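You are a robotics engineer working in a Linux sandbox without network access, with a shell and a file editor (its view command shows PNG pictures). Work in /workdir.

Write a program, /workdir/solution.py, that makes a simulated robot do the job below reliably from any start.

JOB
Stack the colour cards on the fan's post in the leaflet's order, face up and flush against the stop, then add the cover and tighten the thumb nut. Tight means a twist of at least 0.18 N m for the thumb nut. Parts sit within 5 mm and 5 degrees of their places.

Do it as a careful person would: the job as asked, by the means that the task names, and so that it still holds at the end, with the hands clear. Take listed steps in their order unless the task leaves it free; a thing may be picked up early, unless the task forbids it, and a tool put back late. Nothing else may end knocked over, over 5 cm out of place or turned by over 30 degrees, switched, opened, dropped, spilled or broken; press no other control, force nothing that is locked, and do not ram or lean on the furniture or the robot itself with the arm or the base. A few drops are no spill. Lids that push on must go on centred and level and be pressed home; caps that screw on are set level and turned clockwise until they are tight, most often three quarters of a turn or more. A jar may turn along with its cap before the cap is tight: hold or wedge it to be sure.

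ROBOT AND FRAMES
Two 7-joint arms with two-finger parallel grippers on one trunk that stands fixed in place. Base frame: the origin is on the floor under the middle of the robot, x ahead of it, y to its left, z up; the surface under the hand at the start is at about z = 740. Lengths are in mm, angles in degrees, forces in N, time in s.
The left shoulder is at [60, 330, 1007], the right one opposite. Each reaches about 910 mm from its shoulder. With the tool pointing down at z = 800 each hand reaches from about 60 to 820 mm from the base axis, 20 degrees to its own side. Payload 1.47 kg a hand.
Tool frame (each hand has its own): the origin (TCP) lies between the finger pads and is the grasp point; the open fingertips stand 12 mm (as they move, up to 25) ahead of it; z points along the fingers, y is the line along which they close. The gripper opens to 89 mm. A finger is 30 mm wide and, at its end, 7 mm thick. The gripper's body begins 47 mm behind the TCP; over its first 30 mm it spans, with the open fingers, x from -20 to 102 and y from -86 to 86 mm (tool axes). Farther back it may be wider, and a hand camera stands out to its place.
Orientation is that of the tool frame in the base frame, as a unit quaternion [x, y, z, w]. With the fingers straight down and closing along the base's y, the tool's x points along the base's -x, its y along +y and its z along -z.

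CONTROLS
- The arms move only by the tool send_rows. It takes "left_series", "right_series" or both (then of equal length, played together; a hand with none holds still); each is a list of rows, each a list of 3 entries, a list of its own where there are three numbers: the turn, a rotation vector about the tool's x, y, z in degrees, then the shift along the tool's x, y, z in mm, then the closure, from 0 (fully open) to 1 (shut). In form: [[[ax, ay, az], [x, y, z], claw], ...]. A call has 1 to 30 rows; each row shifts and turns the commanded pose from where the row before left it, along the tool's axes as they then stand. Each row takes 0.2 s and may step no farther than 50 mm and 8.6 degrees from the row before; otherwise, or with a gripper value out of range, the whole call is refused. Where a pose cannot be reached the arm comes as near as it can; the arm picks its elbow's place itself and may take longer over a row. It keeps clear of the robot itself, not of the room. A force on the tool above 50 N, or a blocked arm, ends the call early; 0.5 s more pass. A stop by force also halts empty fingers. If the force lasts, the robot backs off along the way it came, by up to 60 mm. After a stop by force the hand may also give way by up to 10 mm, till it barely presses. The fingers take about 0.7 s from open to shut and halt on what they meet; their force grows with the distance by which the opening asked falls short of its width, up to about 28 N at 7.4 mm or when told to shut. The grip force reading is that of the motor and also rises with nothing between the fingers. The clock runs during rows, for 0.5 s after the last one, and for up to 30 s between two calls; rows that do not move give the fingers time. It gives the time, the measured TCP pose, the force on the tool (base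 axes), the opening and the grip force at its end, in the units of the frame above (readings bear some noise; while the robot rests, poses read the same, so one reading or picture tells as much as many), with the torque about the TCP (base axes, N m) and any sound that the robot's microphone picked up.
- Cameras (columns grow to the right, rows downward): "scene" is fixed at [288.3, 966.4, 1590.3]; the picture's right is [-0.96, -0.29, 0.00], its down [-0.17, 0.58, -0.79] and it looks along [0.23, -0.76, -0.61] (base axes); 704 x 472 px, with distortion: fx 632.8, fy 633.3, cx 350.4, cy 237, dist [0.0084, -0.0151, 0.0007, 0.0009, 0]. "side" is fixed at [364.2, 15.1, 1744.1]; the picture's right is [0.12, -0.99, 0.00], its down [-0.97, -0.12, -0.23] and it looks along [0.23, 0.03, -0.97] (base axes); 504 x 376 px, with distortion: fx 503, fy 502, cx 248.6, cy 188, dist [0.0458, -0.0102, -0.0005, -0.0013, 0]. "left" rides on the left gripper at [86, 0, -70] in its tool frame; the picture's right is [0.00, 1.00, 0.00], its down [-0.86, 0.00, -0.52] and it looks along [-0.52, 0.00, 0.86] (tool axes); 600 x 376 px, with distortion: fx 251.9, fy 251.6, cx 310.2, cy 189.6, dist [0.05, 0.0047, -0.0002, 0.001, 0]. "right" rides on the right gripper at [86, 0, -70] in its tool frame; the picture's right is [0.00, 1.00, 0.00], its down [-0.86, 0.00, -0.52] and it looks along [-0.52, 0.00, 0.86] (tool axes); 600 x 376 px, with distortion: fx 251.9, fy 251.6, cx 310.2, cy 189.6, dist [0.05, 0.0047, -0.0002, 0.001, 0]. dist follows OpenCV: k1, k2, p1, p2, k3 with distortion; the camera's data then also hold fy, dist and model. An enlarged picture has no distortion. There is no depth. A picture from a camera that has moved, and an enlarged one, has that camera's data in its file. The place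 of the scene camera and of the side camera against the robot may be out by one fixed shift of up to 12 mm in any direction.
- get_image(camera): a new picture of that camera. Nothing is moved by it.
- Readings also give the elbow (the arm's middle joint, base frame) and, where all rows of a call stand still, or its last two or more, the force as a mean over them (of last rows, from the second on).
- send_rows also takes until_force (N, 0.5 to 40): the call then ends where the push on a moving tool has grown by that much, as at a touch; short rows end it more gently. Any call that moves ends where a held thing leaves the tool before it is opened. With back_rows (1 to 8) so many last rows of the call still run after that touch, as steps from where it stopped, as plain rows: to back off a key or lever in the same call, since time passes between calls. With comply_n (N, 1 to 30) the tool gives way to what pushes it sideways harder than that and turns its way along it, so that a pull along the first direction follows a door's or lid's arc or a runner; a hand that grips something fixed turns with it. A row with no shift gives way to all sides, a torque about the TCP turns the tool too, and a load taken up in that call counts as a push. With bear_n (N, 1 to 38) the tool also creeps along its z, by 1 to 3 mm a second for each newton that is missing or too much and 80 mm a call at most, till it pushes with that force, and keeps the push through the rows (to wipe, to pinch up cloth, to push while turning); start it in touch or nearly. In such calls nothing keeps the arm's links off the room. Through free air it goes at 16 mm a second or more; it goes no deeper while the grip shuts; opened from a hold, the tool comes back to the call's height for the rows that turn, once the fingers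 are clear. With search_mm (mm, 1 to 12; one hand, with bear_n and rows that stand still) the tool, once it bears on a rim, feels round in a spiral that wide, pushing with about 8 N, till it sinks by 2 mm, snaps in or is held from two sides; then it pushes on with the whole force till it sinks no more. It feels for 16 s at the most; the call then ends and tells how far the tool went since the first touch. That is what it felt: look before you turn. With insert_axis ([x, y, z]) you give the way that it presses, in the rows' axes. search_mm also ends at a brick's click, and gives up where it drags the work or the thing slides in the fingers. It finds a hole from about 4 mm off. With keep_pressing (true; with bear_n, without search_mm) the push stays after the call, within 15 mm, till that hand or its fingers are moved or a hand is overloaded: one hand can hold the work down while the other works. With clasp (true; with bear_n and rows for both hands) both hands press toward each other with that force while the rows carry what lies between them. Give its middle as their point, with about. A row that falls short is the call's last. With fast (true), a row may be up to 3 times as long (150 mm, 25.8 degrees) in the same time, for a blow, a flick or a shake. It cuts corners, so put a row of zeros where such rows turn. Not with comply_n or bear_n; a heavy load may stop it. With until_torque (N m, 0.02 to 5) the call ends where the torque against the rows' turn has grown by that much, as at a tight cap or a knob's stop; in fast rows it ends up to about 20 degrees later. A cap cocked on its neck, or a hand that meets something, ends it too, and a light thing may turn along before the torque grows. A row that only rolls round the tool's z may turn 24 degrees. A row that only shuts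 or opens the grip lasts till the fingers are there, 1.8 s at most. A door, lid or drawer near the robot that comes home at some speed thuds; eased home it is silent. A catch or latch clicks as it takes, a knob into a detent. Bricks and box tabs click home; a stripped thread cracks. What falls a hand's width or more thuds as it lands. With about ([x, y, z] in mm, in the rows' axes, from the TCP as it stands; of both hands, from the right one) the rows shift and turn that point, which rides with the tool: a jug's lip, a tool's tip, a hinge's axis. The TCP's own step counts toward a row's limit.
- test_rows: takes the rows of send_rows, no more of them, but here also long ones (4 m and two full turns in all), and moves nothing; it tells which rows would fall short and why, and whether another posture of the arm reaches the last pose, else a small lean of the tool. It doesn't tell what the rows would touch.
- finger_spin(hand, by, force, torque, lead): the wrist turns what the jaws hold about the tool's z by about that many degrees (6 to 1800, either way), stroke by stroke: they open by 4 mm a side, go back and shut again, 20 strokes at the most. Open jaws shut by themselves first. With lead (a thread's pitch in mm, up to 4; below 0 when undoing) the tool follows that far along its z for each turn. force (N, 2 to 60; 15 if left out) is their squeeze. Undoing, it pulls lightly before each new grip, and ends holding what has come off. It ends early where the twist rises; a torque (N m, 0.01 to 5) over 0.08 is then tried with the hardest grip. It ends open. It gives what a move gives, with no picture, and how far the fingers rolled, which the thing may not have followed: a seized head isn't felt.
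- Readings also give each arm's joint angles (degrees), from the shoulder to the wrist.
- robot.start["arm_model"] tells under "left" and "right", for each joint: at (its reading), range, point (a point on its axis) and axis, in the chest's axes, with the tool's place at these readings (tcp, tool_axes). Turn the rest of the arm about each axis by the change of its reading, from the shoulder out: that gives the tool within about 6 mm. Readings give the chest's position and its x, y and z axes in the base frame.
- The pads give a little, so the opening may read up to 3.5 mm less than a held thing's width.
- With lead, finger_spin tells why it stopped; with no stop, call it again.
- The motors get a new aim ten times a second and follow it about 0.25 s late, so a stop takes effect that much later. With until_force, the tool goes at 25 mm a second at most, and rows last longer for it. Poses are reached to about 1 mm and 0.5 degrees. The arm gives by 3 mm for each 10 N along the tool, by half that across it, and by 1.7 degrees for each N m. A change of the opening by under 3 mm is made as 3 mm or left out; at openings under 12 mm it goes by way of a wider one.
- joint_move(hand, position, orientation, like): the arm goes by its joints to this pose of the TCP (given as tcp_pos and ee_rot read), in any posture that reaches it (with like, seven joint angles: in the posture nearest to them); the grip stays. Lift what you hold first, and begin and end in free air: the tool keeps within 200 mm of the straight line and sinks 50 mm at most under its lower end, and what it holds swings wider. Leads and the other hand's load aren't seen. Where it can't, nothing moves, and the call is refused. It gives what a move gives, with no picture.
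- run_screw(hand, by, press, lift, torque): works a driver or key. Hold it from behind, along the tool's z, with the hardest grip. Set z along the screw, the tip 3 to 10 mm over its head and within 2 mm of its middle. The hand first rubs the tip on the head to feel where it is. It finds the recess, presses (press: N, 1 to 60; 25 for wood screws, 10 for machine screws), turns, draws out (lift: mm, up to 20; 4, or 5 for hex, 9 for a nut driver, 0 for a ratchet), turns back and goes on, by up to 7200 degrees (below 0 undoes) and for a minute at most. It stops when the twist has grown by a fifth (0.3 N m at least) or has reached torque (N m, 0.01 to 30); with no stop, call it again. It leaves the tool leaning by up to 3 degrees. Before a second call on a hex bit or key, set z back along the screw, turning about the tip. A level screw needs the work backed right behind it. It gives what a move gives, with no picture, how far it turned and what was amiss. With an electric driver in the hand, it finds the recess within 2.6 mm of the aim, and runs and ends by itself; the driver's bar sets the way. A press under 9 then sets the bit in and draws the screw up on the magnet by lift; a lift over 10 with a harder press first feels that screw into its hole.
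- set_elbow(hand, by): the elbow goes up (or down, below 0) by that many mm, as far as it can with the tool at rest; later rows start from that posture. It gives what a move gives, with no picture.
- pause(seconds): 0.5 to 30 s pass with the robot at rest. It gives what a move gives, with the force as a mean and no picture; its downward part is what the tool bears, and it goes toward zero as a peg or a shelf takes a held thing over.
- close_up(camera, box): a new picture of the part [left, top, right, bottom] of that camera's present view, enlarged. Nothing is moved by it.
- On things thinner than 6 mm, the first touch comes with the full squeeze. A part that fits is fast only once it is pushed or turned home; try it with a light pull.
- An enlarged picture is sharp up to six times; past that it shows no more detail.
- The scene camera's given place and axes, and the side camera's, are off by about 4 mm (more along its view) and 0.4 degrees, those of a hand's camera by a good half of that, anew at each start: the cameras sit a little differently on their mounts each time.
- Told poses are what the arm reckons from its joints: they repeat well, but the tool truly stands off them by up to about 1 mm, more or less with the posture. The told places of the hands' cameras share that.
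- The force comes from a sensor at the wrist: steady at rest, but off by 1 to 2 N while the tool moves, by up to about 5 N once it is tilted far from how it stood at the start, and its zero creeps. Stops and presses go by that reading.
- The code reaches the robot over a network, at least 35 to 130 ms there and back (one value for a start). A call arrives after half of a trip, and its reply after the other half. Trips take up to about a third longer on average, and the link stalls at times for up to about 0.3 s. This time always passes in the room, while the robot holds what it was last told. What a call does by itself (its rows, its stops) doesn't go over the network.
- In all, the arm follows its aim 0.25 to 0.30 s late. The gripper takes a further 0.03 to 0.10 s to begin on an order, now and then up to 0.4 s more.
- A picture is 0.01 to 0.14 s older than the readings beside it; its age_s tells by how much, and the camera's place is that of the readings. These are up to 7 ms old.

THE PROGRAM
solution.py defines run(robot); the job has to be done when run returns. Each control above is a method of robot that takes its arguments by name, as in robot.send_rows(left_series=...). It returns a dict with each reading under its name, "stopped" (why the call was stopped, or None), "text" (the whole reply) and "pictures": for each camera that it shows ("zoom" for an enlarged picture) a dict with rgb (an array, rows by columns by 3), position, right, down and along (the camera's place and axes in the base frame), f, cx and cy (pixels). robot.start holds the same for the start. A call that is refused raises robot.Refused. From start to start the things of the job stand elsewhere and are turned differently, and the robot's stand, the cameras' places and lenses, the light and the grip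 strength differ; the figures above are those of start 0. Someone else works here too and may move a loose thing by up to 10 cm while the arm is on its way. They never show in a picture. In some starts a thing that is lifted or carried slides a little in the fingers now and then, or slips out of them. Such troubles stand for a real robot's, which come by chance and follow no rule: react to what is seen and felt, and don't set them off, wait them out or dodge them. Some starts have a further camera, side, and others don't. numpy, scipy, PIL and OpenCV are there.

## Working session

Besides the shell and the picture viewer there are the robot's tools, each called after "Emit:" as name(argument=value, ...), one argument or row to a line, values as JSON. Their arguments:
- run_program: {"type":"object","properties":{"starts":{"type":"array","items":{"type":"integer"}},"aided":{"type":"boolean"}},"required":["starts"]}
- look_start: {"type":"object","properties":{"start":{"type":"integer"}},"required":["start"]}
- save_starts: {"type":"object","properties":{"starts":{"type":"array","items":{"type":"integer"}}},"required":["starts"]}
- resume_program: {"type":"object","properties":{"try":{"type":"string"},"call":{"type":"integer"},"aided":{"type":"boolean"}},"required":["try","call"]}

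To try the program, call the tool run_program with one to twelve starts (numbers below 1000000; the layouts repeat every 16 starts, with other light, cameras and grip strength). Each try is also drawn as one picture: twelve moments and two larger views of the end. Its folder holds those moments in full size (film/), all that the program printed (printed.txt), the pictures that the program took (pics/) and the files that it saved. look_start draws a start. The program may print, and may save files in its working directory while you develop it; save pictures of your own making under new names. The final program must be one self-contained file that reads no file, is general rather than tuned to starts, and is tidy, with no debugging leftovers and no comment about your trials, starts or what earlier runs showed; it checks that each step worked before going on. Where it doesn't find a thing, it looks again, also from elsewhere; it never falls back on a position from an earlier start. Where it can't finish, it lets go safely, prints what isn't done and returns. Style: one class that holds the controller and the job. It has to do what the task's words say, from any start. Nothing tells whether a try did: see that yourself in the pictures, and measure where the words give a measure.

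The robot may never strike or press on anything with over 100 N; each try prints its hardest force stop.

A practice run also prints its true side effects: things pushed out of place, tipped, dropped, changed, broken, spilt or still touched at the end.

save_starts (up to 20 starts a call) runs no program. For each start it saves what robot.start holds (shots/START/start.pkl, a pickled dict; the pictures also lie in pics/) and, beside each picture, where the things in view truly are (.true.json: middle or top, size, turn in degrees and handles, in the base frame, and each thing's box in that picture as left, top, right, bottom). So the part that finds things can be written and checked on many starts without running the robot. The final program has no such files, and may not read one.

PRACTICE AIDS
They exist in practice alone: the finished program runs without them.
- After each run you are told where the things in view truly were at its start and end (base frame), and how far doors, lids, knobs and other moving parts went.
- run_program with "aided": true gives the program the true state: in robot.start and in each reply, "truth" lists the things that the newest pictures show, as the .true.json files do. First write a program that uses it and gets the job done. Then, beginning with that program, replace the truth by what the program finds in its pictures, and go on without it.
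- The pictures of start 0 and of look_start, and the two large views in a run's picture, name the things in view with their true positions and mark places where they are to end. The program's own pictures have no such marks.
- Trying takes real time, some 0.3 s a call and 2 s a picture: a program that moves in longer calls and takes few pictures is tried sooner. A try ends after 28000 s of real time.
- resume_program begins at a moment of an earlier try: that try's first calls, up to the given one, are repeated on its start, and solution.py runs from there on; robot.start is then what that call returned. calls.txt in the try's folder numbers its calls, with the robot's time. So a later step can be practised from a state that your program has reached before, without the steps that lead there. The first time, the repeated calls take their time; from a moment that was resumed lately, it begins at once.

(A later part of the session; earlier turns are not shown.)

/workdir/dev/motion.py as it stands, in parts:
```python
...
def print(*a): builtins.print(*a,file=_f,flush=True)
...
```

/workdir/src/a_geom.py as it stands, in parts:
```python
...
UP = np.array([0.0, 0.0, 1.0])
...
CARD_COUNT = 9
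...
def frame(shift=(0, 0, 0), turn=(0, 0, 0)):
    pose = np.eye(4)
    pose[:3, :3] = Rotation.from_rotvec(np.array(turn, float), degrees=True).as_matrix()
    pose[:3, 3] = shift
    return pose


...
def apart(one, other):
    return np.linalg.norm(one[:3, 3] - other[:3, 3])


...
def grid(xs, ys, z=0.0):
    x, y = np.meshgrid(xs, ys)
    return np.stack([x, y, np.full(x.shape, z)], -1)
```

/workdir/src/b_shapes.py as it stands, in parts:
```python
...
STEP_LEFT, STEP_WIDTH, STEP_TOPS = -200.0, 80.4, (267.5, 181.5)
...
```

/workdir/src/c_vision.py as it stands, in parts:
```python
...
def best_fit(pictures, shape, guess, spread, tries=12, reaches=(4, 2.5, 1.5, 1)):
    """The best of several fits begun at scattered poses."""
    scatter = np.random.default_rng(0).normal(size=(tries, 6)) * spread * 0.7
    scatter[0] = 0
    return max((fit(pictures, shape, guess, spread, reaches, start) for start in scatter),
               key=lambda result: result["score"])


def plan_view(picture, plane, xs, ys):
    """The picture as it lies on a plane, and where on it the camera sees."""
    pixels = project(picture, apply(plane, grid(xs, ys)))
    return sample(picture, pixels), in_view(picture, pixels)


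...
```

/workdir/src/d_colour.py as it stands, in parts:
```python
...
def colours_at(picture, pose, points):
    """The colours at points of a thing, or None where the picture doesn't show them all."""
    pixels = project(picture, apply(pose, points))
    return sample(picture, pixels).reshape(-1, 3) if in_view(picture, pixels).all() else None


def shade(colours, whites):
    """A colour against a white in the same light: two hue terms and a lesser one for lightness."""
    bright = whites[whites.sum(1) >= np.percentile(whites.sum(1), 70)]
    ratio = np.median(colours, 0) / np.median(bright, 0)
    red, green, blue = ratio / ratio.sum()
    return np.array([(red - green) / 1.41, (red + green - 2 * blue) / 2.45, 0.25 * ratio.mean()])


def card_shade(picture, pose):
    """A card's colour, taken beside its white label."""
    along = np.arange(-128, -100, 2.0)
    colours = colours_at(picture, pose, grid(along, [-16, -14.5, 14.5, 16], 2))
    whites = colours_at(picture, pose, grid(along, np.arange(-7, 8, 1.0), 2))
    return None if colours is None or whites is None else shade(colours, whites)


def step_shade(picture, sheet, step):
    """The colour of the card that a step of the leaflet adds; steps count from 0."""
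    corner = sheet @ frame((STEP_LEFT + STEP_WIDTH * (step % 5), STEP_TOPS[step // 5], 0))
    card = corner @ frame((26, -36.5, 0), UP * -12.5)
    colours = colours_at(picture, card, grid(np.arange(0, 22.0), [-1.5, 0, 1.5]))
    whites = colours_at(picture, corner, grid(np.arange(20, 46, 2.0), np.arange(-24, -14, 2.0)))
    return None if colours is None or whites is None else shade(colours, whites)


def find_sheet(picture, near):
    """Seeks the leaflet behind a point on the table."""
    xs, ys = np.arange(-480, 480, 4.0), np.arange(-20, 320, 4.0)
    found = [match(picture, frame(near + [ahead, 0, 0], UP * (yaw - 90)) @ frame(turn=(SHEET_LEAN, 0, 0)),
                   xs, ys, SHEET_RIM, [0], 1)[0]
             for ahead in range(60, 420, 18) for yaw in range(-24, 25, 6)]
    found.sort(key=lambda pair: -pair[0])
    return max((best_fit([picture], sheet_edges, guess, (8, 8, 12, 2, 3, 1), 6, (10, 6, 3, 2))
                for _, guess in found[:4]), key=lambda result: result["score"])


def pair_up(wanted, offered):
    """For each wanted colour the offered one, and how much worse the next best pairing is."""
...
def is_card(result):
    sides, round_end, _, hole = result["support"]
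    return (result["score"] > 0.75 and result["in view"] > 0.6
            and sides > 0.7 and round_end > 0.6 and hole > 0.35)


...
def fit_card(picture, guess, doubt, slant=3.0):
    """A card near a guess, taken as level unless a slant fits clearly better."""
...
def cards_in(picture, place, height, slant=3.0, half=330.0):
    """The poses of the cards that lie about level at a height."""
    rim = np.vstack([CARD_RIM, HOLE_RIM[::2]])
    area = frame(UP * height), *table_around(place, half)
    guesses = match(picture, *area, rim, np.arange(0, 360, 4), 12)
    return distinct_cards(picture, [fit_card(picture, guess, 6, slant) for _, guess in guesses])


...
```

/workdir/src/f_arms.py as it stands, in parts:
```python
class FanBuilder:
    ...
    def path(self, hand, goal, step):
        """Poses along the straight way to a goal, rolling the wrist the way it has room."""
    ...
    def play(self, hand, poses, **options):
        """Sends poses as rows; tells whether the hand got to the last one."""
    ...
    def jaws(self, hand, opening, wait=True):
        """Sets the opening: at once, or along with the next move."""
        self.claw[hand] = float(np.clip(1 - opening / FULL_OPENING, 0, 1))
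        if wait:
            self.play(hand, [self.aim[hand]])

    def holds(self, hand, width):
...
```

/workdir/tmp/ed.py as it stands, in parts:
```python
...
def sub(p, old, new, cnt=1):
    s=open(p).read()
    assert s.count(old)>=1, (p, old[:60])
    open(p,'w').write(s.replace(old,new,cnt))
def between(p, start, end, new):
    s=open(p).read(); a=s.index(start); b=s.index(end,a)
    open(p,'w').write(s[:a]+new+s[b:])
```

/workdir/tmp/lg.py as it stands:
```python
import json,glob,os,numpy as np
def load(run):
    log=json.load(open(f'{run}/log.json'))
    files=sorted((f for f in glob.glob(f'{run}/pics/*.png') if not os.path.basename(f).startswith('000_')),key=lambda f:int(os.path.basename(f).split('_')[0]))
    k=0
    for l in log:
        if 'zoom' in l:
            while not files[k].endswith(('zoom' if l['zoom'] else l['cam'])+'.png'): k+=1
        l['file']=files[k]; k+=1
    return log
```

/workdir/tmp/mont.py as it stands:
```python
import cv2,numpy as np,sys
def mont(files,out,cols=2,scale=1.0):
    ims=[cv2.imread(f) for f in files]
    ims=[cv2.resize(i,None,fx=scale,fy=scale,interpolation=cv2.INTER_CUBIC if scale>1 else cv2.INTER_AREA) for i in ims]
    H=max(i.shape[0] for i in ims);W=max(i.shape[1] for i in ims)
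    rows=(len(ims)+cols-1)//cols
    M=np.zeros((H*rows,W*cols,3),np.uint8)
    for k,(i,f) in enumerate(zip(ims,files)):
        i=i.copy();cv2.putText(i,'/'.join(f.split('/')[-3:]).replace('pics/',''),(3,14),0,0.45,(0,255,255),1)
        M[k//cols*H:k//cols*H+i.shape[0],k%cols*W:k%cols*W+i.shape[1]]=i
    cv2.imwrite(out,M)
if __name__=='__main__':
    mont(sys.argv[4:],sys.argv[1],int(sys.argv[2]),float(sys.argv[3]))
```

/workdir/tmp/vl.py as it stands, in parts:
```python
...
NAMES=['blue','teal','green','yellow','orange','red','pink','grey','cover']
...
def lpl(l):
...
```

```bash
cd /workdir && cat tmp/col.py; echo ------; cat tmp/col2.py; echo ------; cat tmp/vl.py; echo ------; cat tmp/ed.py; echo -----; cat dev/debug.py; echo ----; cat tmp/summ.py; ls runs | tail -40
```

```text
import sys; sys.path.insert(0,'/workdir/tmp')
from vl import *
import re
np.set_printoptions(precision=3)
W,O=[],[]
for r in sorted(glob.glob('/workdir/runs/0[12]*_start*')):
    try:
        st=pickle.load(open(r+'/state_prepare_0.pkl','rb')); L=load(r)
    except Exception as e: continue
    if st.get('sheet') is None: continue
    ls=[l for l in L if l['tag']=='leaflet_views']
    sh=[[] for _ in range(9)]
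    for l in ls:
        p=lpl(l)
        res=best_fit([p],sheet_edges,st['sheet'],(4,4,6,1,1,1),3,(10,6,3,2))
        for k in range(9):
            s=step_shade(p,res['pose'],k+1)
            if s is not None: sh[k].append(s)
    w=np.array([np.median(s,0) for s in sh]); o=np.array([c['shade'] for c in st['cards']])
    W.append(w);O.append(o)
pickle.dump((W,O),open('/workdir/tmp/col.pkl','wb'))
W=np.array(W);O=np.array(O); print(len(W))
for k in range(9): print(NAMES[k],W[:,k].mean(0),W[:,k].std(0),O[:,k].mean(0),O[:,k].std(0))
for w,o in zip(W,O):
    c=((w[:,None]-o[None])**2).sum(-1)
    sw=sorted((c[i,j]+c[j,i]-c[i,i]-c[j,j],NAMES[i],NAMES[j]) for i in range(9) for j in range(i))
    print('%.4f %s-%s %.4f %s-%s'%(*sw[0],*sw[1]),end=' | ')
------
import sys; sys.path.insert(0,'/workdir/tmp')
from vl import *
np.set_printoptions(precision=3)
ims=[]
for s in (62,61,53):
    r='/workdir/runs/028_start%d'%s
    st=pickle.load(open(r+'/state_prepare_0.pkl','rb')); L=load(r)
    print(s,np.array(st['cards'][7]['shades']),np.array(st['cards'][8]['shades'])[:,2])
    ls=[l for l in L if l['tag']=='look_down' and l['stacked']==0][:6]
    for l in ls:
        p=lpl(l); P=[q for q in cards_in(p,st['cards'][7]['pose'][:3,3],763,0,120) if apart(q,st['cards'][7]['pose'])<25]
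        if P:
            along = np.arange(-128, -100, 2.0)
            c=colours_at(p,P[0],grid(along,[-16,-14.5,14.5,16],2)); w=colours_at(p,P[0],grid(along,np.arange(-7,8,1.0),2))
            if c is not None:
                print('  ',l['cam'],np.median(c,0),np.percentile(w,85,axis=0)); 
                if len(ims)<4 and s!=53: ims.append(cv2.imread(l['file']))
tile(ims,'/workdir/tmp/four.png',2)
------
import sys,glob,json,pickle,time; sys.path.insert(0,'/workdir/tmp')
import numpy as np, cv2
from lg import load
from mont import mont
np.set_printoptions(precision=2,suppress=True,linewidth=170)
for f in sorted(glob.glob('/workdir/src/[a-e]*.py')): exec(compile(open(f).read(),f,'exec'))
def lp(f):
    d=json.load(open(f[:-4]+'.json')); d={k:(np.array(v,float) if isinstance(v,list) else v) for k,v in d.items()}
    d['rgb']=cv2.imread(f)[...,::-1].copy(); d['file']=f; return d
def tpose(t):
    return frame(t['centre'],UP*(t['yaw']+180))@frame((60,0,0))
def T(l,n):
    r=[t for t in l['truth'] if n in t['name'] and 'shirt' not in t['name']]
    return r[0] if r else None
def draw(pic,items,scale=1):
    im=cv2.resize(pic['rgb'][...,::-1],None,fx=scale,fy=scale,interpolation=cv2.INTER_CUBIC)
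    for shape,pose,col in items:
        e=shape(apply(inverse(pose),pic['position']))
        for u,v in (project(pic,apply(pose,e[:,:3]))+0.5)*scale-0.5:
            if 0<=u<im.shape[1]-1 and 0<=v<im.shape[0]-1: cv2.circle(im,(int(round(u)),int(round(v))),1,col,-1)
    return im
def tile(ims,out,cols):
    H=max(i.shape[0] for i in ims);W=max(i.shape[1] for i in ims); rows=(len(ims)+cols-1)//cols
    M=np.zeros((H*rows,W*cols,3),np.uint8)
    for k,i in enumerate(ims): M[k//cols*H:k//cols*H+i.shape[0],k%cols*W:k%cols*W+i.shape[1]]=i
    cv2.imwrite(out,M)
RUNS=sorted(glob.glob('/workdir/runs/011_*'))
NAMES=['blue','teal','green','yellow','orange','red','pink','grey','cover']
def tcp_of(l):
    P=np.eye(4); P[:3,:3]=Rotation.from_quat(l['q']).as_matrix(); P[:3,3]=l['tcp']; return P
def true_mounts(L):
    res={'left':[],'right':[]}
    for l in L:
        if l['tag']=='hover':
            P=np.array(l['tcp']); name=min(NAMES,key=lambda n: 1e9 if T(l,n) is None else np.linalg.norm(np.array(T(l,n)['centre'])[:2]-P[:2]))
            G=tpose(T(l,name)); r=best_fit([lp(l['file'])],card_edges,G,(4,4,5,.3,.3,1))
            if r['score']>0.7: res[l['cam']].append(tcp_of(l)[:3,:3].T@(r['pose'][:3,3]-G[:3,3]))
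    return {h:np.median(v,0) for h,v in res.items()}
def lpc(l,M):
    p=lp(l['file']); p['position']=p['position']-tcp_of(l)[:3,:3]@M[l['cam']]; return p
def lpl(l):
    "picture as the program saw it"
    p=lp(l['file'])
    if l['cam'] in SIDES:
        P=tcp_of(l); p['position']=p['position']+P[:3,:3]@np.array(l['mount'])
        p['fingers']=np.zeros(p['rgb'].shape[:2],np.uint8)
        for pts in finger_points(l['op']):
            cv2.fillConvexPoly(p['fingers'],cv2.convexHull(np.round(project(p,apply(P,pts))).astype(np.int32)),1)
    return p
def outline(im,p,scale):
    if 'fingers' in p:
        cs,_=cv2.findContours(p['fingers'],cv2.RETR_LIST,cv2.CHAIN_APPROX_SIMPLE)
        cv2.polylines(im,[(c*scale).astype(np.int32) for c in cs],True,(0,0,255),1)
    return im
------
A,B,C,D,F,G=['/workdir/src/'+n for n in ('a_geom.py','b_shapes.py','c_vision.py','d_colour.py','f_arms.py','g_job.py')]
def sub(p, old, new, cnt=1):
    s=open(p).read()
    assert s.count(old)>=1, (p, old[:60])
    open(p,'w').write(s.replace(old,new,cnt))
def between(p, start, end, new):
    s=open(p).read(); a=s.index(start); b=s.index(end,a)
    open(p,'w').write(s[:a]+new+s[b:])
-----


# ---- practice only ----
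import builtins, json, functools, traceback, time as _time, pickle
np.set_printoptions(precision=2, suppress=True, linewidth=200)
_out = open('out.txt', 'w'); _depth = [0]; _log = []; _truth = {}; _B = [None]
def _p(*a): builtins.print(' ' * _depth[0] + ' '.join(map(str, a)), file=_out, flush=True)
def _s(v):
    if isinstance(v, np.ndarray) and v.shape == (4, 4): return '<%.1f %.1f %.1f h%.1f t%.1f>' % (*v[:3, 3], heading(v), tilt(v))
        if 'score' in v: return 'fit%s s%.2f %s v%.2f' % (_s(v['pose']), v['score'], v['support'], v['in view'])
        if 'rgb' in v: return 'pic'
        if 'pose' in v: return 'card' + _s(v['pose'])
    if isinstance(v, (list, tuple)): return '[' + ' '.join(_s(x) for x in v[:12]) + ']'
    if isinstance(v, (float, np.floating)): return '%.3g' % v if abs(v) < 100 else '%.1f' % v
    return str(v)
def _wrap(name, enter=False):
    f = getattr(FanBuilder, name)
    @functools.wraps(f)
    def g(self, *a, **k):
        if enter: _p('%s %s t=%.0f' % (name, _s(a), self.state['time']))
        _depth[0] += 1
        try: r = f(self, *a, **k)
        finally: _depth[0] -= 1
        _p('%s%s -> %s' % (name, '' if enter or name == 'easiest' else _s(a), _s(r)) + _extra(self, name, a))
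        if name in ('prepare', 'add_card', 'square_stack', 'stack_cards', 'fetch_nut'):
            pickle.dump({k: v for k, v in self.__dict__.items() if k not in ('robot', 'state')}, open('state_%s_%d.pkl' % (name, self.stacked), 'wb'))
            _p('@@ %s calls=%d' % (name, _calls[0]))
        return r
    setattr(FanBuilder, name, g)
def _tr(n):
    for k, t in _truth.items():
        if n in k and 'shirt' not in k: return ' TRUE %s %s y%s t%s' % (n, t.get('centre'), t.get('yaw'), t.get('tilt'))
    return ''
_NAMES = ['blue', 'teal', 'green', 'yellow', 'orange', 'red', 'pink', 'grey', 'cover']
def _extra(b, name, a):
    if name in ('find_fan', 'measure_fan', 'sight_post'): return ' fan' + _s(b.fan) + _tr('back')
    if name == 'calibrate': return ' mount ' + str(b.mount[a[0]])
    if name == 'find_cards': return ' ' + ' '.join('(%.0f,%.0f)' % tuple(c['pose'][:2, 3]) for c in b.cards)
    if name in ('sight_card', 'find_card', 'spot_card', 'lies_on_stack'): return _tr(_NAMES[min(b.stacked, 8)])
    if name in ('find_nut', 'measure_nut', 'centre_on_nut', 'start_nut', 'lay_nut'): return ' nut' + _s(b.nut) + ' gap %.1f' % b.nut_gap() + _tr('nut')
    return ''
for _n in ('prepare', 'add_card', 'square_stack', 'stack_cards', 'fetch_nut', 'tighten_nut', 'thread', 'calibrate', 'find_fan', 'find_card', 'find_nut', 'start_nut', 'lay_nut', 'find_cards', 'shove', 'let_down', 'make_room'): _wrap(_n, True)
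for _n in ('sight_post', 'measure_fan', 'feel', 'spot_card', 'sight_card', 'choose_grip', 'easiest', 'take_card', 'card_in_hand', 'pinch', 'stack_has_grown', 'lies_on_stack', 'spot_nut', 'take_nut', 'nut_grip', 'measure_nut', 'nut_in_hand', 'centre_on_nut', 'resists'): _wrap(_n)
def _wrapf(name):
    f = globals()[name]
    def g(*a, **k):
        _depth[0] += 1
        try: r = f(*a, **k)
        finally: _depth[0] -= 1
        if _depth[0] < 50: _p('.%s -> %s' % (name, _s(r)))
        return r
    globals()[name] = g
def _quiet(name):
    f = globals()[name]
    def g(*a, **k):
        _depth[0] += 100
        try: return f(*a, **k)
        finally: _depth[0] -= 100
    globals()[name] = g
for _n in ('cards_in', 'stray_cards_in', 'fans_in', 'find_sheet', 'fit_nut', 'fit_card'): _quiet(_n)
for _n in ('cards_in', 'stray_cards_in', 'find_sheet', 'pair_up', 'fit_nut', 'fit_card', 'best_fit'): _wrapf(_n)
_note = FanBuilder.note
def _note2(self, hand, reply):
    aim = self.aim[hand]; r = _note(self, hand, reply)
    if not r: _p('! %.1f %s at %s aim %s op %s F %s %s %s J %s' % (reply['time'], hand, _s(self.pose(hand)), _s(aim), reply[hand + '_opening'], reply[hand + '_contact_force'], (reply['stopped'] or '')[:110], [v for k, v in reply.items() if 'reach' in k], reply[hand + '_joint angles'] if not reply['stopped'] else ''))
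    return r
FanBuilder.note = _note2
_look = FanBuilder.look
def _look2(self, camera, place=None, radius=0.0):
    pic = _look(self, camera, place, radius)
    h = camera if camera in SIDES else 'right'
    _log.append(dict(tag=traceback.extract_stack()[-2].name, cam=camera, zoom=place is not None, time=self.state['time'], tcp=list(self.state[h + '_tcp_pos']), q=list(self.state[h + '_ee_rot']), op=self.state[h + '_opening'], truth=_last[0].get('truth', []), mount=self.mount[h].tolist(), stacked=self.stacked, call=_calls[0]))
    json.dump(_log, open('log.json', 'w'))
    if _depth[0] < 50: _p('#%d %s%s' % (len(_log) - 1, camera, ' zoom' if place is not None else ''))
    return pic
FanBuilder.look = _look2
_elb = open('elbows.txt', 'w'); _calls = [0]; _last = [None]
class _Spy:
    def __init__(s, r): s.r = r; s.start = r.start; s.Refused = r.Refused
    def __getattr__(s, n):
        f = getattr(s.r, n)
        def g(**k):
            _calls[0] += 1
            r = f(**k); _last[0] = r
            for t in r.get('truth', []): _truth[t['name']] = t
            if 'left_elbow' in r: _elb.write(json.dumps([_calls[0], n, r['time'], r['left_elbow'], r['right_elbow'], r['left_joint angles'], r['right_joint angles']], default=list) + '\n'); _elb.flush()
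            if n == 'finger_spin': _p('spin', r['time'], r['stopped'], r.get('fingers rolled'), r.get('strokes'), r[k['hand'] + '_tcp_pos'], r[k['hand'] + '_contact_force'])
            return r
        return g
def run(robot):
    try:
        b = FanBuilder(_Spy(robot)); b.work(); _p('END t=%.0f calls=%d cpu=%.0f' % (b.state['time'], _calls[0], _time.process_time()))
    except Exception:
        _p(traceback.format_exc()); raise
----
import sys,re
for run in sys.argv[1:]:
    T=open(run+'/out.txt').read().split('\n')
    c=lambda p: sum(bool(re.search(p,l)) for l in T)
    F=[max(abs(float(x)) for x in re.search(r'F \[([^\]]*)\]',l).group(1).split(',')) for l in T if l.strip().startswith('!')]
    m=[re.search(r'\] ([\d.e-]+)\]',l).group(1) for l in T if 'pair_up' in l]
    print(run[-11:],'drop',c('DROP'),'left',c('held thing left'),'findc',c(r'find_card \['),'room',c(r'make_room \['),'miss',c(r'take_card.*None$'),'post0',c('sight_post.*False'),'stack0',c('lies_on_stack.*False'),'grown',c('stack_has_grown'),'fan0',c('measure_fan.*False'),'nutf',c(r'find_nut \['),'nut0',c('measure_nut.*False'),'cen0',c('centre_on_nut.*False'),'pinch',c('pinch'),'block',c('blocked'),'short',c('short by'),'sheets',c('find_sheet'),'margin',m,'Fmax',max(F,default=0))
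014_start14
014_start2
014_start8
014_start9
015_start11
016_start9
017_start14
018_start14
019_start32
019_start35
019_start36
019_start37
019_start38
019_start39
019_start42
019_start43
019_start46
019_start47
020_start35
021_start35
022_start35
023_start35
024_start35
025_start36
026_start47
027_start42
028_start48
028_start49
028_start50
028_start51
028_start52
028_start53
028_start56
028_start57
028_start60
028_start61
028_start62
028_start63
029_start49
030_start49
```

```bash
cd /workdir && cat > tmp/col3.py <<'EOF'
import sys; sys.path.insert(0,'/workdir/tmp')
from vl import *
np.set_printoptions(precision=3)
rows=[]
for r in ['028_start62','028_start61','028_start53','028_start48','019_start35','019_start42']:
    r='/workdir/runs/'+r
    st=pickle.load(open(r+'/state_prepare_0.pkl','rb')); L=load(r)
    ims=[]
    for k in (7,8):
        best=None
        for l in [l for l in L if l['tag']=='look_down' and l['stacked']==0][:3]:
            p=lpl(l); P=[q for q in cards_in(p,st['cards'][k]['pose'][:3,3],763,0,120) if apart(q,st['cards'][k]['pose'])<25]
            if P and card_shade(p,P[0]) is not None:
                im,_=plan_view(p,P[0]@frame(UP*2),np.arange(-145,25,0.5),np.arange(-24,24,0.5)); best=im
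        ims.append(best if best is not None else np.zeros((96,340,3)))
    l=[l for l in L if l['tag']=='leaflet_views'][0]; p=lpl(l)
    res=best_fit([p],sheet_edges,st['sheet'],(4,4,6,1,1,1),3,(10,6,3,2))
    for step in (8,9):
        corner = res['pose'] @ frame((STEP_LEFT + STEP_WIDTH * (step % 5), STEP_TOPS[step // 5], 0))
        im,_=plan_view(p,corner,np.arange(0,80,0.5),np.arange(-10,-58,-0.5)); ims.append(im)
    rows.append(np.hstack(ims))
cv2.imwrite('tmp/four.png',np.vstack(rows)[...,::-1].clip(0,255).astype(np.uint8))
EOF
python3 tmp/col3.py
```

```text
(no output)
```

View /workdir/tmp/four.png

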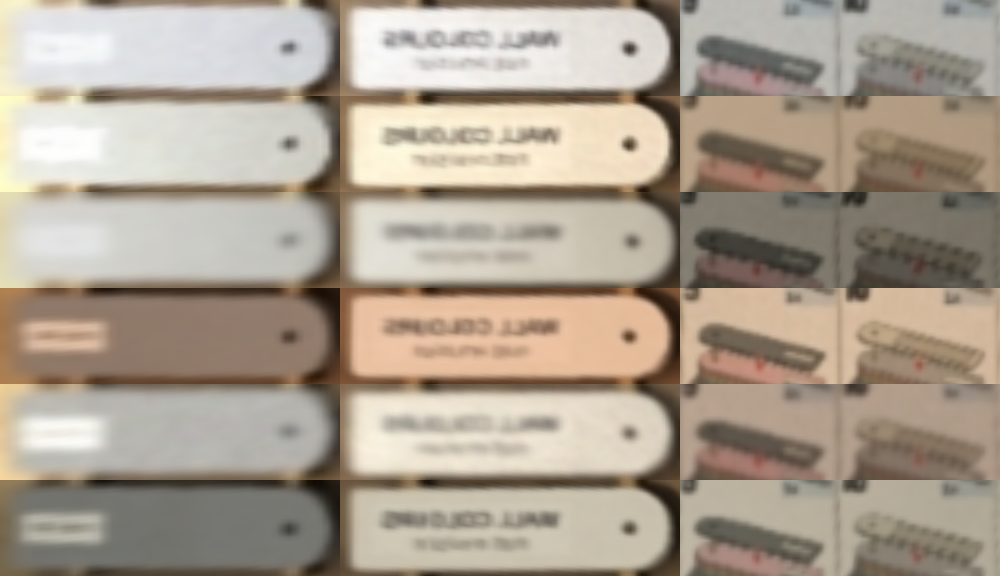

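```bash
cd /workdir && cat > tmp/col4.py <<'EOF'
import sys; sys.path.insert(0,'/workdir/tmp')
from vl import *
np.set_printoptions(precision=3)
def printed(picture,pose):
    face=colours_at(picture,pose,grid(np.arange(-94,-44,2.0),np.arange(-15,16,1.0),2))
    if face is None: return None
    face=face.sum(1).reshape(31,-1)
    return np.median(1-face.min(0)/np.minimum(face[0],face[-1]))
res={k:[] for k in range(9)}; res2={k:[] for k in range(9)}
for r in sorted(glob.glob('/workdir/runs/0[12]*_start*')):
    try:
        st=pickle.load(open(r+'/state_prepare_0.pkl','rb')); L=load(r)
    except Exception as e: continue
    for l in [l for l in L if l['tag']=='look_down' and l['stacked']==0][:3]:
        try: p=lpl(l)
        except Exception: continue
        for k,c in enumerate(st['cards']):
            if card_shade(p,c['pose']) is None: continue
            f=fit_card(p,c['pose'],6,0)
            if is_card(f) and card_shade(p,f['pose']) is not None:
                v=printed(p,f['pose']); res[k].append(np.nan if v is None else v)
    for l in [l for l in L if l['tag']=='lies_on_stack']:
        try: p=lpl(l)
        except Exception: continue
        k=l['stacked']
        f=fit_card(p,st['fan']@frame(UP*(4*k+2),UP*1.5),4,0)
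        if is_card(f) and card_shade(p,f['pose']) is not None:
            v=printed(p,f['pose']); res2[k].append(np.nan if v is None else v)
for R in (res,res2):
    for k in range(9):
        v=np.array(R[k]); print(NAMES[k],len(v),np.isnan(v).sum(),np.nanpercentile(v,[0,5,50,95,100]) if len(v) else '')
EOF
time python3 tmp/col4.py
```

```text
blue 66 0 [0.    0.    0.    0.008 0.017]
teal 21 0 [0.    0.    0.003 0.013 0.015]
green 63 0 [0.    0.    0.004 0.013 0.017]
yellow 21 0 [0.    0.    0.003 0.012 0.012]
orange 21 0 [0.001 0.001 0.003 0.016 0.019]
red 64 0 [0.    0.    0.    0.009 0.013]
pink 21 0 [0.001 0.003 0.005 0.009 0.017]
grey 62 0 [0.    0.    0.003 0.009 0.011]
cover 43 0 [0.098 0.18  0.254 0.387 0.393]
blue 22 0 [0.    0.    0.    0.002 0.011]
teal 22 0 [0.    0.    0.001 0.007 0.009]
green 22 0 [0.    0.    0.002 0.007 0.011]
yellow 21 0 [0.    0.    0.004 0.01  0.018]
orange 21 0 [0.    0.    0.005 0.019 0.019]
red 21 0 [0.    0.001 0.008 0.026 0.032]
pink 20 0 [0.    0.003 0.007 0.018 0.025]
grey 19 0 [0.001 0.001 0.006 0.024 0.025]
cover 18 0 [0.32  0.329 0.4   0.528 0.54 ]
real	0m33.870s
user	0m32.524s
sys	0m0.453s
```

```bash
cd /workdir && cp -r src tmp/src_before_tidy && cat > tmp/e1.py <<'EOF'
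import sys; sys.path.insert(0,'/workdir/tmp')
from ed import *
sub(D,'''def shade(colours, whites):
    """A colour against a white in the same light: two hue terms and a lesser one for lightness."""
    bright = whites[whites.sum(1) >= np.percentile(whites.sum(1), 70)]
    ratio = np.median(colours, 0) / np.median(bright, 0)
    red, green, blue = ratio / ratio.sum()
    return np.array([(red - green) / 1.41, (red + green - 2 * blue) / 2.45, 0.25 * ratio.mean()])
''','''def shade_of(colours, whites, titled):
    """A colour against a white in the same light: two terms for hue, then lightness and print."""
    bright = whites[whites.sum(1) >= np.percentile(whites.sum(1), 70)]
    ratio = np.median(colours, 0) / np.median(bright, 0)
    red, green, blue = ratio / ratio.sum()
    return np.array([(red - green) / 1.41, (red + green - 2 * blue) / 2.45,
                     0.25 * ratio.mean(), 0.1 * titled])
''')
between(D,'def card_shade','def find_sheet','''def card_shade(picture, pose):
    """A card's colour, taken beside its white label. Only the cover has a title down its middle."""
    label, across = np.arange(-128, -100, 2.0), np.arange(-15, 16, 1.0)
    colours = colours_at(picture, pose, grid(label, [-16, -14.5, 14.5, 16], 2))
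    whites = colours_at(picture, pose, grid(label, np.arange(-7, 8, 1.0), 2))
    face = colours_at(picture, pose, grid(np.arange(-94, -44, 2.0), across, 2))
    if colours is None or whites is None or face is None:
        return None
    light = face.sum(1).reshape(len(across), -1) + 1.0
    ink = np.median(1 - light.min(0) / np.minimum(light[0], light[-1]))
    return shade_of(colours, whites, np.interp(ink, [0.03, 0.1], [0, 1]))


def step_shade(picture, sheet, step):
    """The colour of the card that a step of the leaflet adds; steps count from 0."""
    corner = sheet @ frame((STEP_LEFT + STEP_WIDTH * (step % 5), STEP_TOPS[step // 5], 0))
    card = corner @ frame((26, -36.5, 0), UP * -12.5)
    colours = colours_at(picture, card, grid(np.arange(0, 22.0), [-1.5, 0, 1.5]))
    whites = colours_at(picture, corner, grid(np.arange(20, 46, 2.0), np.arange(-24, -14, 2.0)))
    if colours is None or whites is None:
        return None
    return shade_of(colours, whites, step == CARD_COUNT)


''')
sub(F,'''        if wait:
            self.play(hand, [self.aim[hand]])
''','''        if wait and not self.play(hand, [self.aim[hand]]):
            self.play(hand, [self.aim[hand]])
''')
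EOF
python3 tmp/e1.py && cat > tmp/col5.py <<'EOF'
import sys; sys.path.insert(0,'/workdir/tmp')
from vl import *
np.set_printoptions(precision=3)
for r in sorted(glob.glob('/workdir/runs/0[12]*_start*')):
    try:
        st=pickle.load(open(r+'/state_prepare_0.pkl','rb')); L=load(r)
    except Exception as e: continue
    if st.get('sheet') is None: continue
    sh=[[] for _ in range(9)]
    for l in [l for l in L if l['tag']=='leaflet_views']:
        p=lpl(l)
        res=best_fit([p],sheet_edges,st['sheet'],(4,4,6,1,1,1),3,(10,6,3,2))
        for k in range(9):
            s=step_shade(p,res['pose'],k+1)
            if s is not None: sh[k].append(s)
    w=np.array([np.median(s,0) for s in sh])
    O=[[] for _ in range(9)]
    for l in [l for l in L if l['tag']=='look_down' and l['stacked']==0][:3]:
        p=lpl(l)
        for k,c in enumerate(st['cards']):
            if card_shade(p,c['pose']) is None: continue
            f=fit_card(p,c['pose'],6,0)
            if is_card(f) and card_shade(p,f['pose']) is not None: O[k].append(card_shade(p,f['pose']))
    if not all(O): print(r,'missing',[len(x) for x in O]); continue
    o=np.array([np.median(s,0) for s in O])
    c=((w[:,None]-o[None])**2).sum(-1)
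    sw=sorted((c[i,j]+c[j,i]-c[i,i]-c[j,j],NAMES[i],NAMES[j]) for i in range(9) for j in range(i))
    order,m=pair_up(w,o)
    bad=[]
    for l in [l for l in L if l['tag']=='lies_on_stack']:
        p=lpl(l);k=l['stacked']
        f=fit_card(p,st['fan']@frame(UP*(4*k+2),UP*1.5),4,0); s=card_shade(p,f['pose'])
        if is_card(f) and s is not None:
            j=min(range(max(k-1,0),9),key=lambda j:np.linalg.norm(o[j]-s))
            if j!=k: bad.append((NAMES[k],NAMES[j]))
    print(r[-11:],(order==np.arange(9)).all(),'%.4f %s-%s %.4f %s-%s'%(*sw[0],*sw[1]),bad)
EOF
time python3 tmp/col5.py
```

```text
/workdir/runs/012_start14 missing [0, 0, 0, 0, 0, 0, 0, 0, 0]
/workdir/runs/013_start0 missing [0, 0, 0, 0, 0, 0, 0, 0, 0]
/workdir/runs/013_start10 missing [0, 0, 0, 0, 0, 0, 0, 0, 0]
/workdir/runs/013_start13 missing [0, 0, 0, 0, 0, 0, 0, 0, 0]
/workdir/runs/013_start15 missing [0, 0, 0, 0, 0, 0, 0, 0, 0]
/workdir/runs/013_start2 missing [0, 0, 0, 0, 0, 0, 0, 0, 0]
/workdir/runs/013_start3 missing [0, 0, 0, 0, 0, 0, 0, 0, 0]
/workdir/runs/013_start4 missing [0, 0, 0, 0, 0, 0, 0, 0, 0]
/workdir/runs/013_start5 missing [0, 0, 0, 0, 0, 0, 0, 0, 0]
/workdir/runs/013_start6 missing [0, 0, 0, 0, 0, 0, 0, 0, 0]
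/workdir/runs/013_start7 missing [0, 0, 0, 0, 0, 0, 0, 0, 0]
/workdir/runs/013_start9 missing [0, 0, 0, 0, 0, 0, 0, 0, 0]
/workdir/runs/014_start1 missing [0, 0, 0, 0, 0, 0, 0, 0, 0]
/workdir/runs/014_start11 missing [0, 0, 0, 0, 0, 0, 0, 0, 0]
/workdir/runs/014_start12 missing [0, 0, 0, 0, 0, 0, 0, 0, 0]
/workdir/runs/014_start13 missing [0, 0, 0, 0, 0, 0, 0, 0, 0]
/workdir/runs/014_start14 missing [0, 0, 0, 0, 0, 0, 0, 0, 0]
/workdir/runs/014_start2 missing [0, 0, 0, 0, 0, 0, 0, 0, 0]
/workdir/runs/014_start8 missing [0, 0, 0, 0, 0, 0, 0, 0, 0]
/workdir/runs/014_start9 missing [0, 0, 0, 0, 0, 0, 0, 0, 0]
019_start32 True 0.0164 grey-pink 0.0180 red-orange []
019_start35 True 0.0159 grey-pink 0.0172 red-orange []
/workdir/runs/019_start36 missing [3, 0, 1, 0, 0, 2, 0, 3, 1]
019_start37 True 0.0196 grey-pink 0.0225 red-orange []
019_start38 True 0.0100 red-orange 0.0138 grey-pink []
019_start39 True 0.0151 grey-pink 0.0173 red-orange []
019_start42 True 0.0199 grey-pink 0.0229 red-orange []
019_start43 True 0.0181 grey-pink 0.0186 red-orange []
019_start46 True 0.0165 grey-pink 0.0214 red-orange []
019_start47 True 0.0173 grey-pink 0.0204 red-orange []
028_start48 True 0.0184 grey-pink 0.0206 red-orange []
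028_start49 True 0.0197 grey-pink 0.0227 red-orange []
028_start50 True 0.0172 red-orange 0.0175 grey-pink []
028_start51 True 0.0178 grey-pink 0.0204 red-orange []
028_start52 True 0.0185 teal-blue 0.0188 grey-blue []
028_start53 True 0.0125 grey-pink 0.0136 red-orange []
028_start56 True 0.0174 grey-pink 0.0234 red-orange []
028_start57 True 0.0227 red-orange 0.0228 grey-pink []
028_start60 True 0.0180 grey-pink 0.0185 red-orange []
028_start61 True 0.0127 grey-pink 0.0160 red-orange []
028_start62 True 0.0123 grey-pink 0.0128 red-orange []
028_start63 True 0.0122 grey-pink 0.0201 red-orange []
real	0m35.797s
user	0m35.269s
sys	0m0.558s
```

```bash
cd /workdir && for f in src/*.py; do awk -v f=$f 'length>100{print f":"NR": ("length") "$0}' $f; done; cat > tmp/unused.py <<'EOF'
import ast,re,glob
src=''.join(open(f).read() for f in sorted(glob.glob('/workdir/src/*.py')))
t=ast.parse(src)
names=[]
for n in ast.walk(t):
    if isinstance(n,ast.FunctionDef): names.append(n.name)
for n in t.body:
    if isinstance(n,ast.Assign):
        for x in ast.walk(n.targets[0]):
            if isinstance(x,ast.Name): names.append(x.id)
for n in names:
    if len(re.findall(r'\b'+n+r'\b',src))<2: print('unused',n)
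for n in ast.walk(t):
    if isinstance(n,ast.FunctionDef):
        st={x.id for x in ast.walk(n) if isinstance(x,ast.Name) and isinstance(x.ctx,ast.Store)}|{a.arg for a in n.args.args}
        ld={x.id for x in ast.walk(n) if isinstance(x,ast.Name) and isinstance(x.ctx,ast.Load)}
        for v in st-ld-{'_','self'}: print('unused local',n.name,v)
        for v in st&set(x.name for x in t.body if isinstance(x,ast.FunctionDef)): print('shadow',n.name,v)
EOF
python3 tmp/unused.py
```

```text
src/a_geom.py:84: (102)     """A hand's pose in a card's frame: back from the hole, with the fingertips well past the card."""
src/b_shapes.py:11: (104)     return np.c_[points, np.tile((end - start) / length, (count, 1)), np.tile((feature, 0), (count, 1))]
src/b_shapes.py:61: (103)     return np.vstack([arc(2.97, POST_HEIGHT - 1.5, 24), flanks(2.97, 38, POST_HEIGHT - 2, eye, 0, 1.0),
src/c_vision.py:72: (101)             trust = weight / (1 + ((error + slopes @ step) / np.maximum(share * slack, 1)) ** 2) ** 2
src/d_colour.py:46: (106)     found = [match(picture, frame(near + [ahead, 0, 0], UP * (yaw - 90)) @ frame(turn=(SHEET_LEAN, 0, 0)),
src/d_colour.py:161: (102)     """The poses of cards that may lie on something or lean on the fan, sought by their round ends."""
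src/d_colour.py:179: (105)     plates = match(picture, frame(UP * height), *table_around(place), PLATE_RIM, np.arange(0, 180, 4), 5)
src/f_arms.py:50: (102)         """Takes in a reply. Rows start from the commanded pose, which readings only scatter about."""
src/f_arms.py:74: (101)             yaw = min(yaw, yaw - 360, yaw + 360, key=lambda a: abs(roll + SIDES[hand] * (a - swing)))
src/g_job.py:6: (101)             return sum(result["score"] - 0.55 for result in seen if apart(result["pose"], pose) < 20)
src/g_job.py:13: (101)             poses = [result["pose"] for result in seen if self.before_leaflet(result["pose"][:3, 3])]
src/g_job.py:58: (102)             place = centre[:2] - [20, 0] if self.sheet is None else apply(self.sheet, (0, 0, 220))[:2]
src/g_job.py:59: (103)             goal = tool((min(place[0], centre[0]) - back, place[1] + aside, TABLE + height), 180, lean)
src/g_job.py:114: (103)         """Learns where a hand's camera sits, by looking at a card from three sides and touching it."""
src/g_job.py:132: (104)             unknown, *_ = np.linalg.lstsq(slopes, np.ravel([place[:2] for place in places]), rcond=None)
src/g_job.py:190: (104)             self.cards[max(self.stacked - 1, 0):], key=lambda one: np.linalg.norm(one["shade"] - shade))
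src/g_job.py:249: (101)         """The hand and its pose in the card's frame that suit both the card's place and the post."""
src/g_job.py:275: (104)         edge = apply(inverse(flat) @ card["pose"], [(x, -14 * downhill, 2) for x in range(-110, 0, 10)])
src/g_job.py:277: (110)             (abs(x + 60) / 5, [flat @ tool((x, y + 6 * downhill, z + tip_reach(0)), 0)]) for x, y, z in edge])
src/g_job.py:281: (110)             rows = [[[0, 0, 0], [2.5 * way, -0.6 * downhill, 0], 1.0] for way in [1] * 4 + [-1] * 8 + [1] * 4]
src/g_job.py:289: (105)             return abs(shift) + 3 * min(self.crowding(card, pose @ card_grip(back)) for back in (40, 78))
src/g_job.py:423: (101)         """Shuts the fingers across the stack; gives its width there, or None if they are held up."""
src/g_job.py:474: (101)         """The hand and its pose for taking the nut: across its rim, unless the fan is in the way."""
src/g_job.py:508: (108)         result = best_fit([self.look(hand, guess[:3, 3], 26)], nut_edges, guess, (2, 0.7, 3, 2, 6, 0.1), 30,
src/g_job.py:533: (118)             return frame(apply(self.fan, (-ahead, 0, height + 8.5)) - pose[:3, :3] @ held[:3, 3] - pose[:3, 3]) @ pose
src/g_job.py:546: (113)             rows = [[[0, 0, 0], [0, 0, 0], self.claw[hand]]] * 6 + [[[0, 0, 12], [0, 0, 0], self.claw[hand]]] * 6
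src/g_job.py:598: (110)         result = best_fit([self.look(hand, guess[:3, 3], 26)], nut_edges, guess, (1.5, 1.5, 3, 2, 2, 0.1), 20,
src/g_job.py:620: (105)             if "twist" in (reply["stopped"] or "") and self.centre_on_nut(hand) and self.nut_gap() < 1.5:
unused run
unused __init__
unused local sheet_edges eye
```

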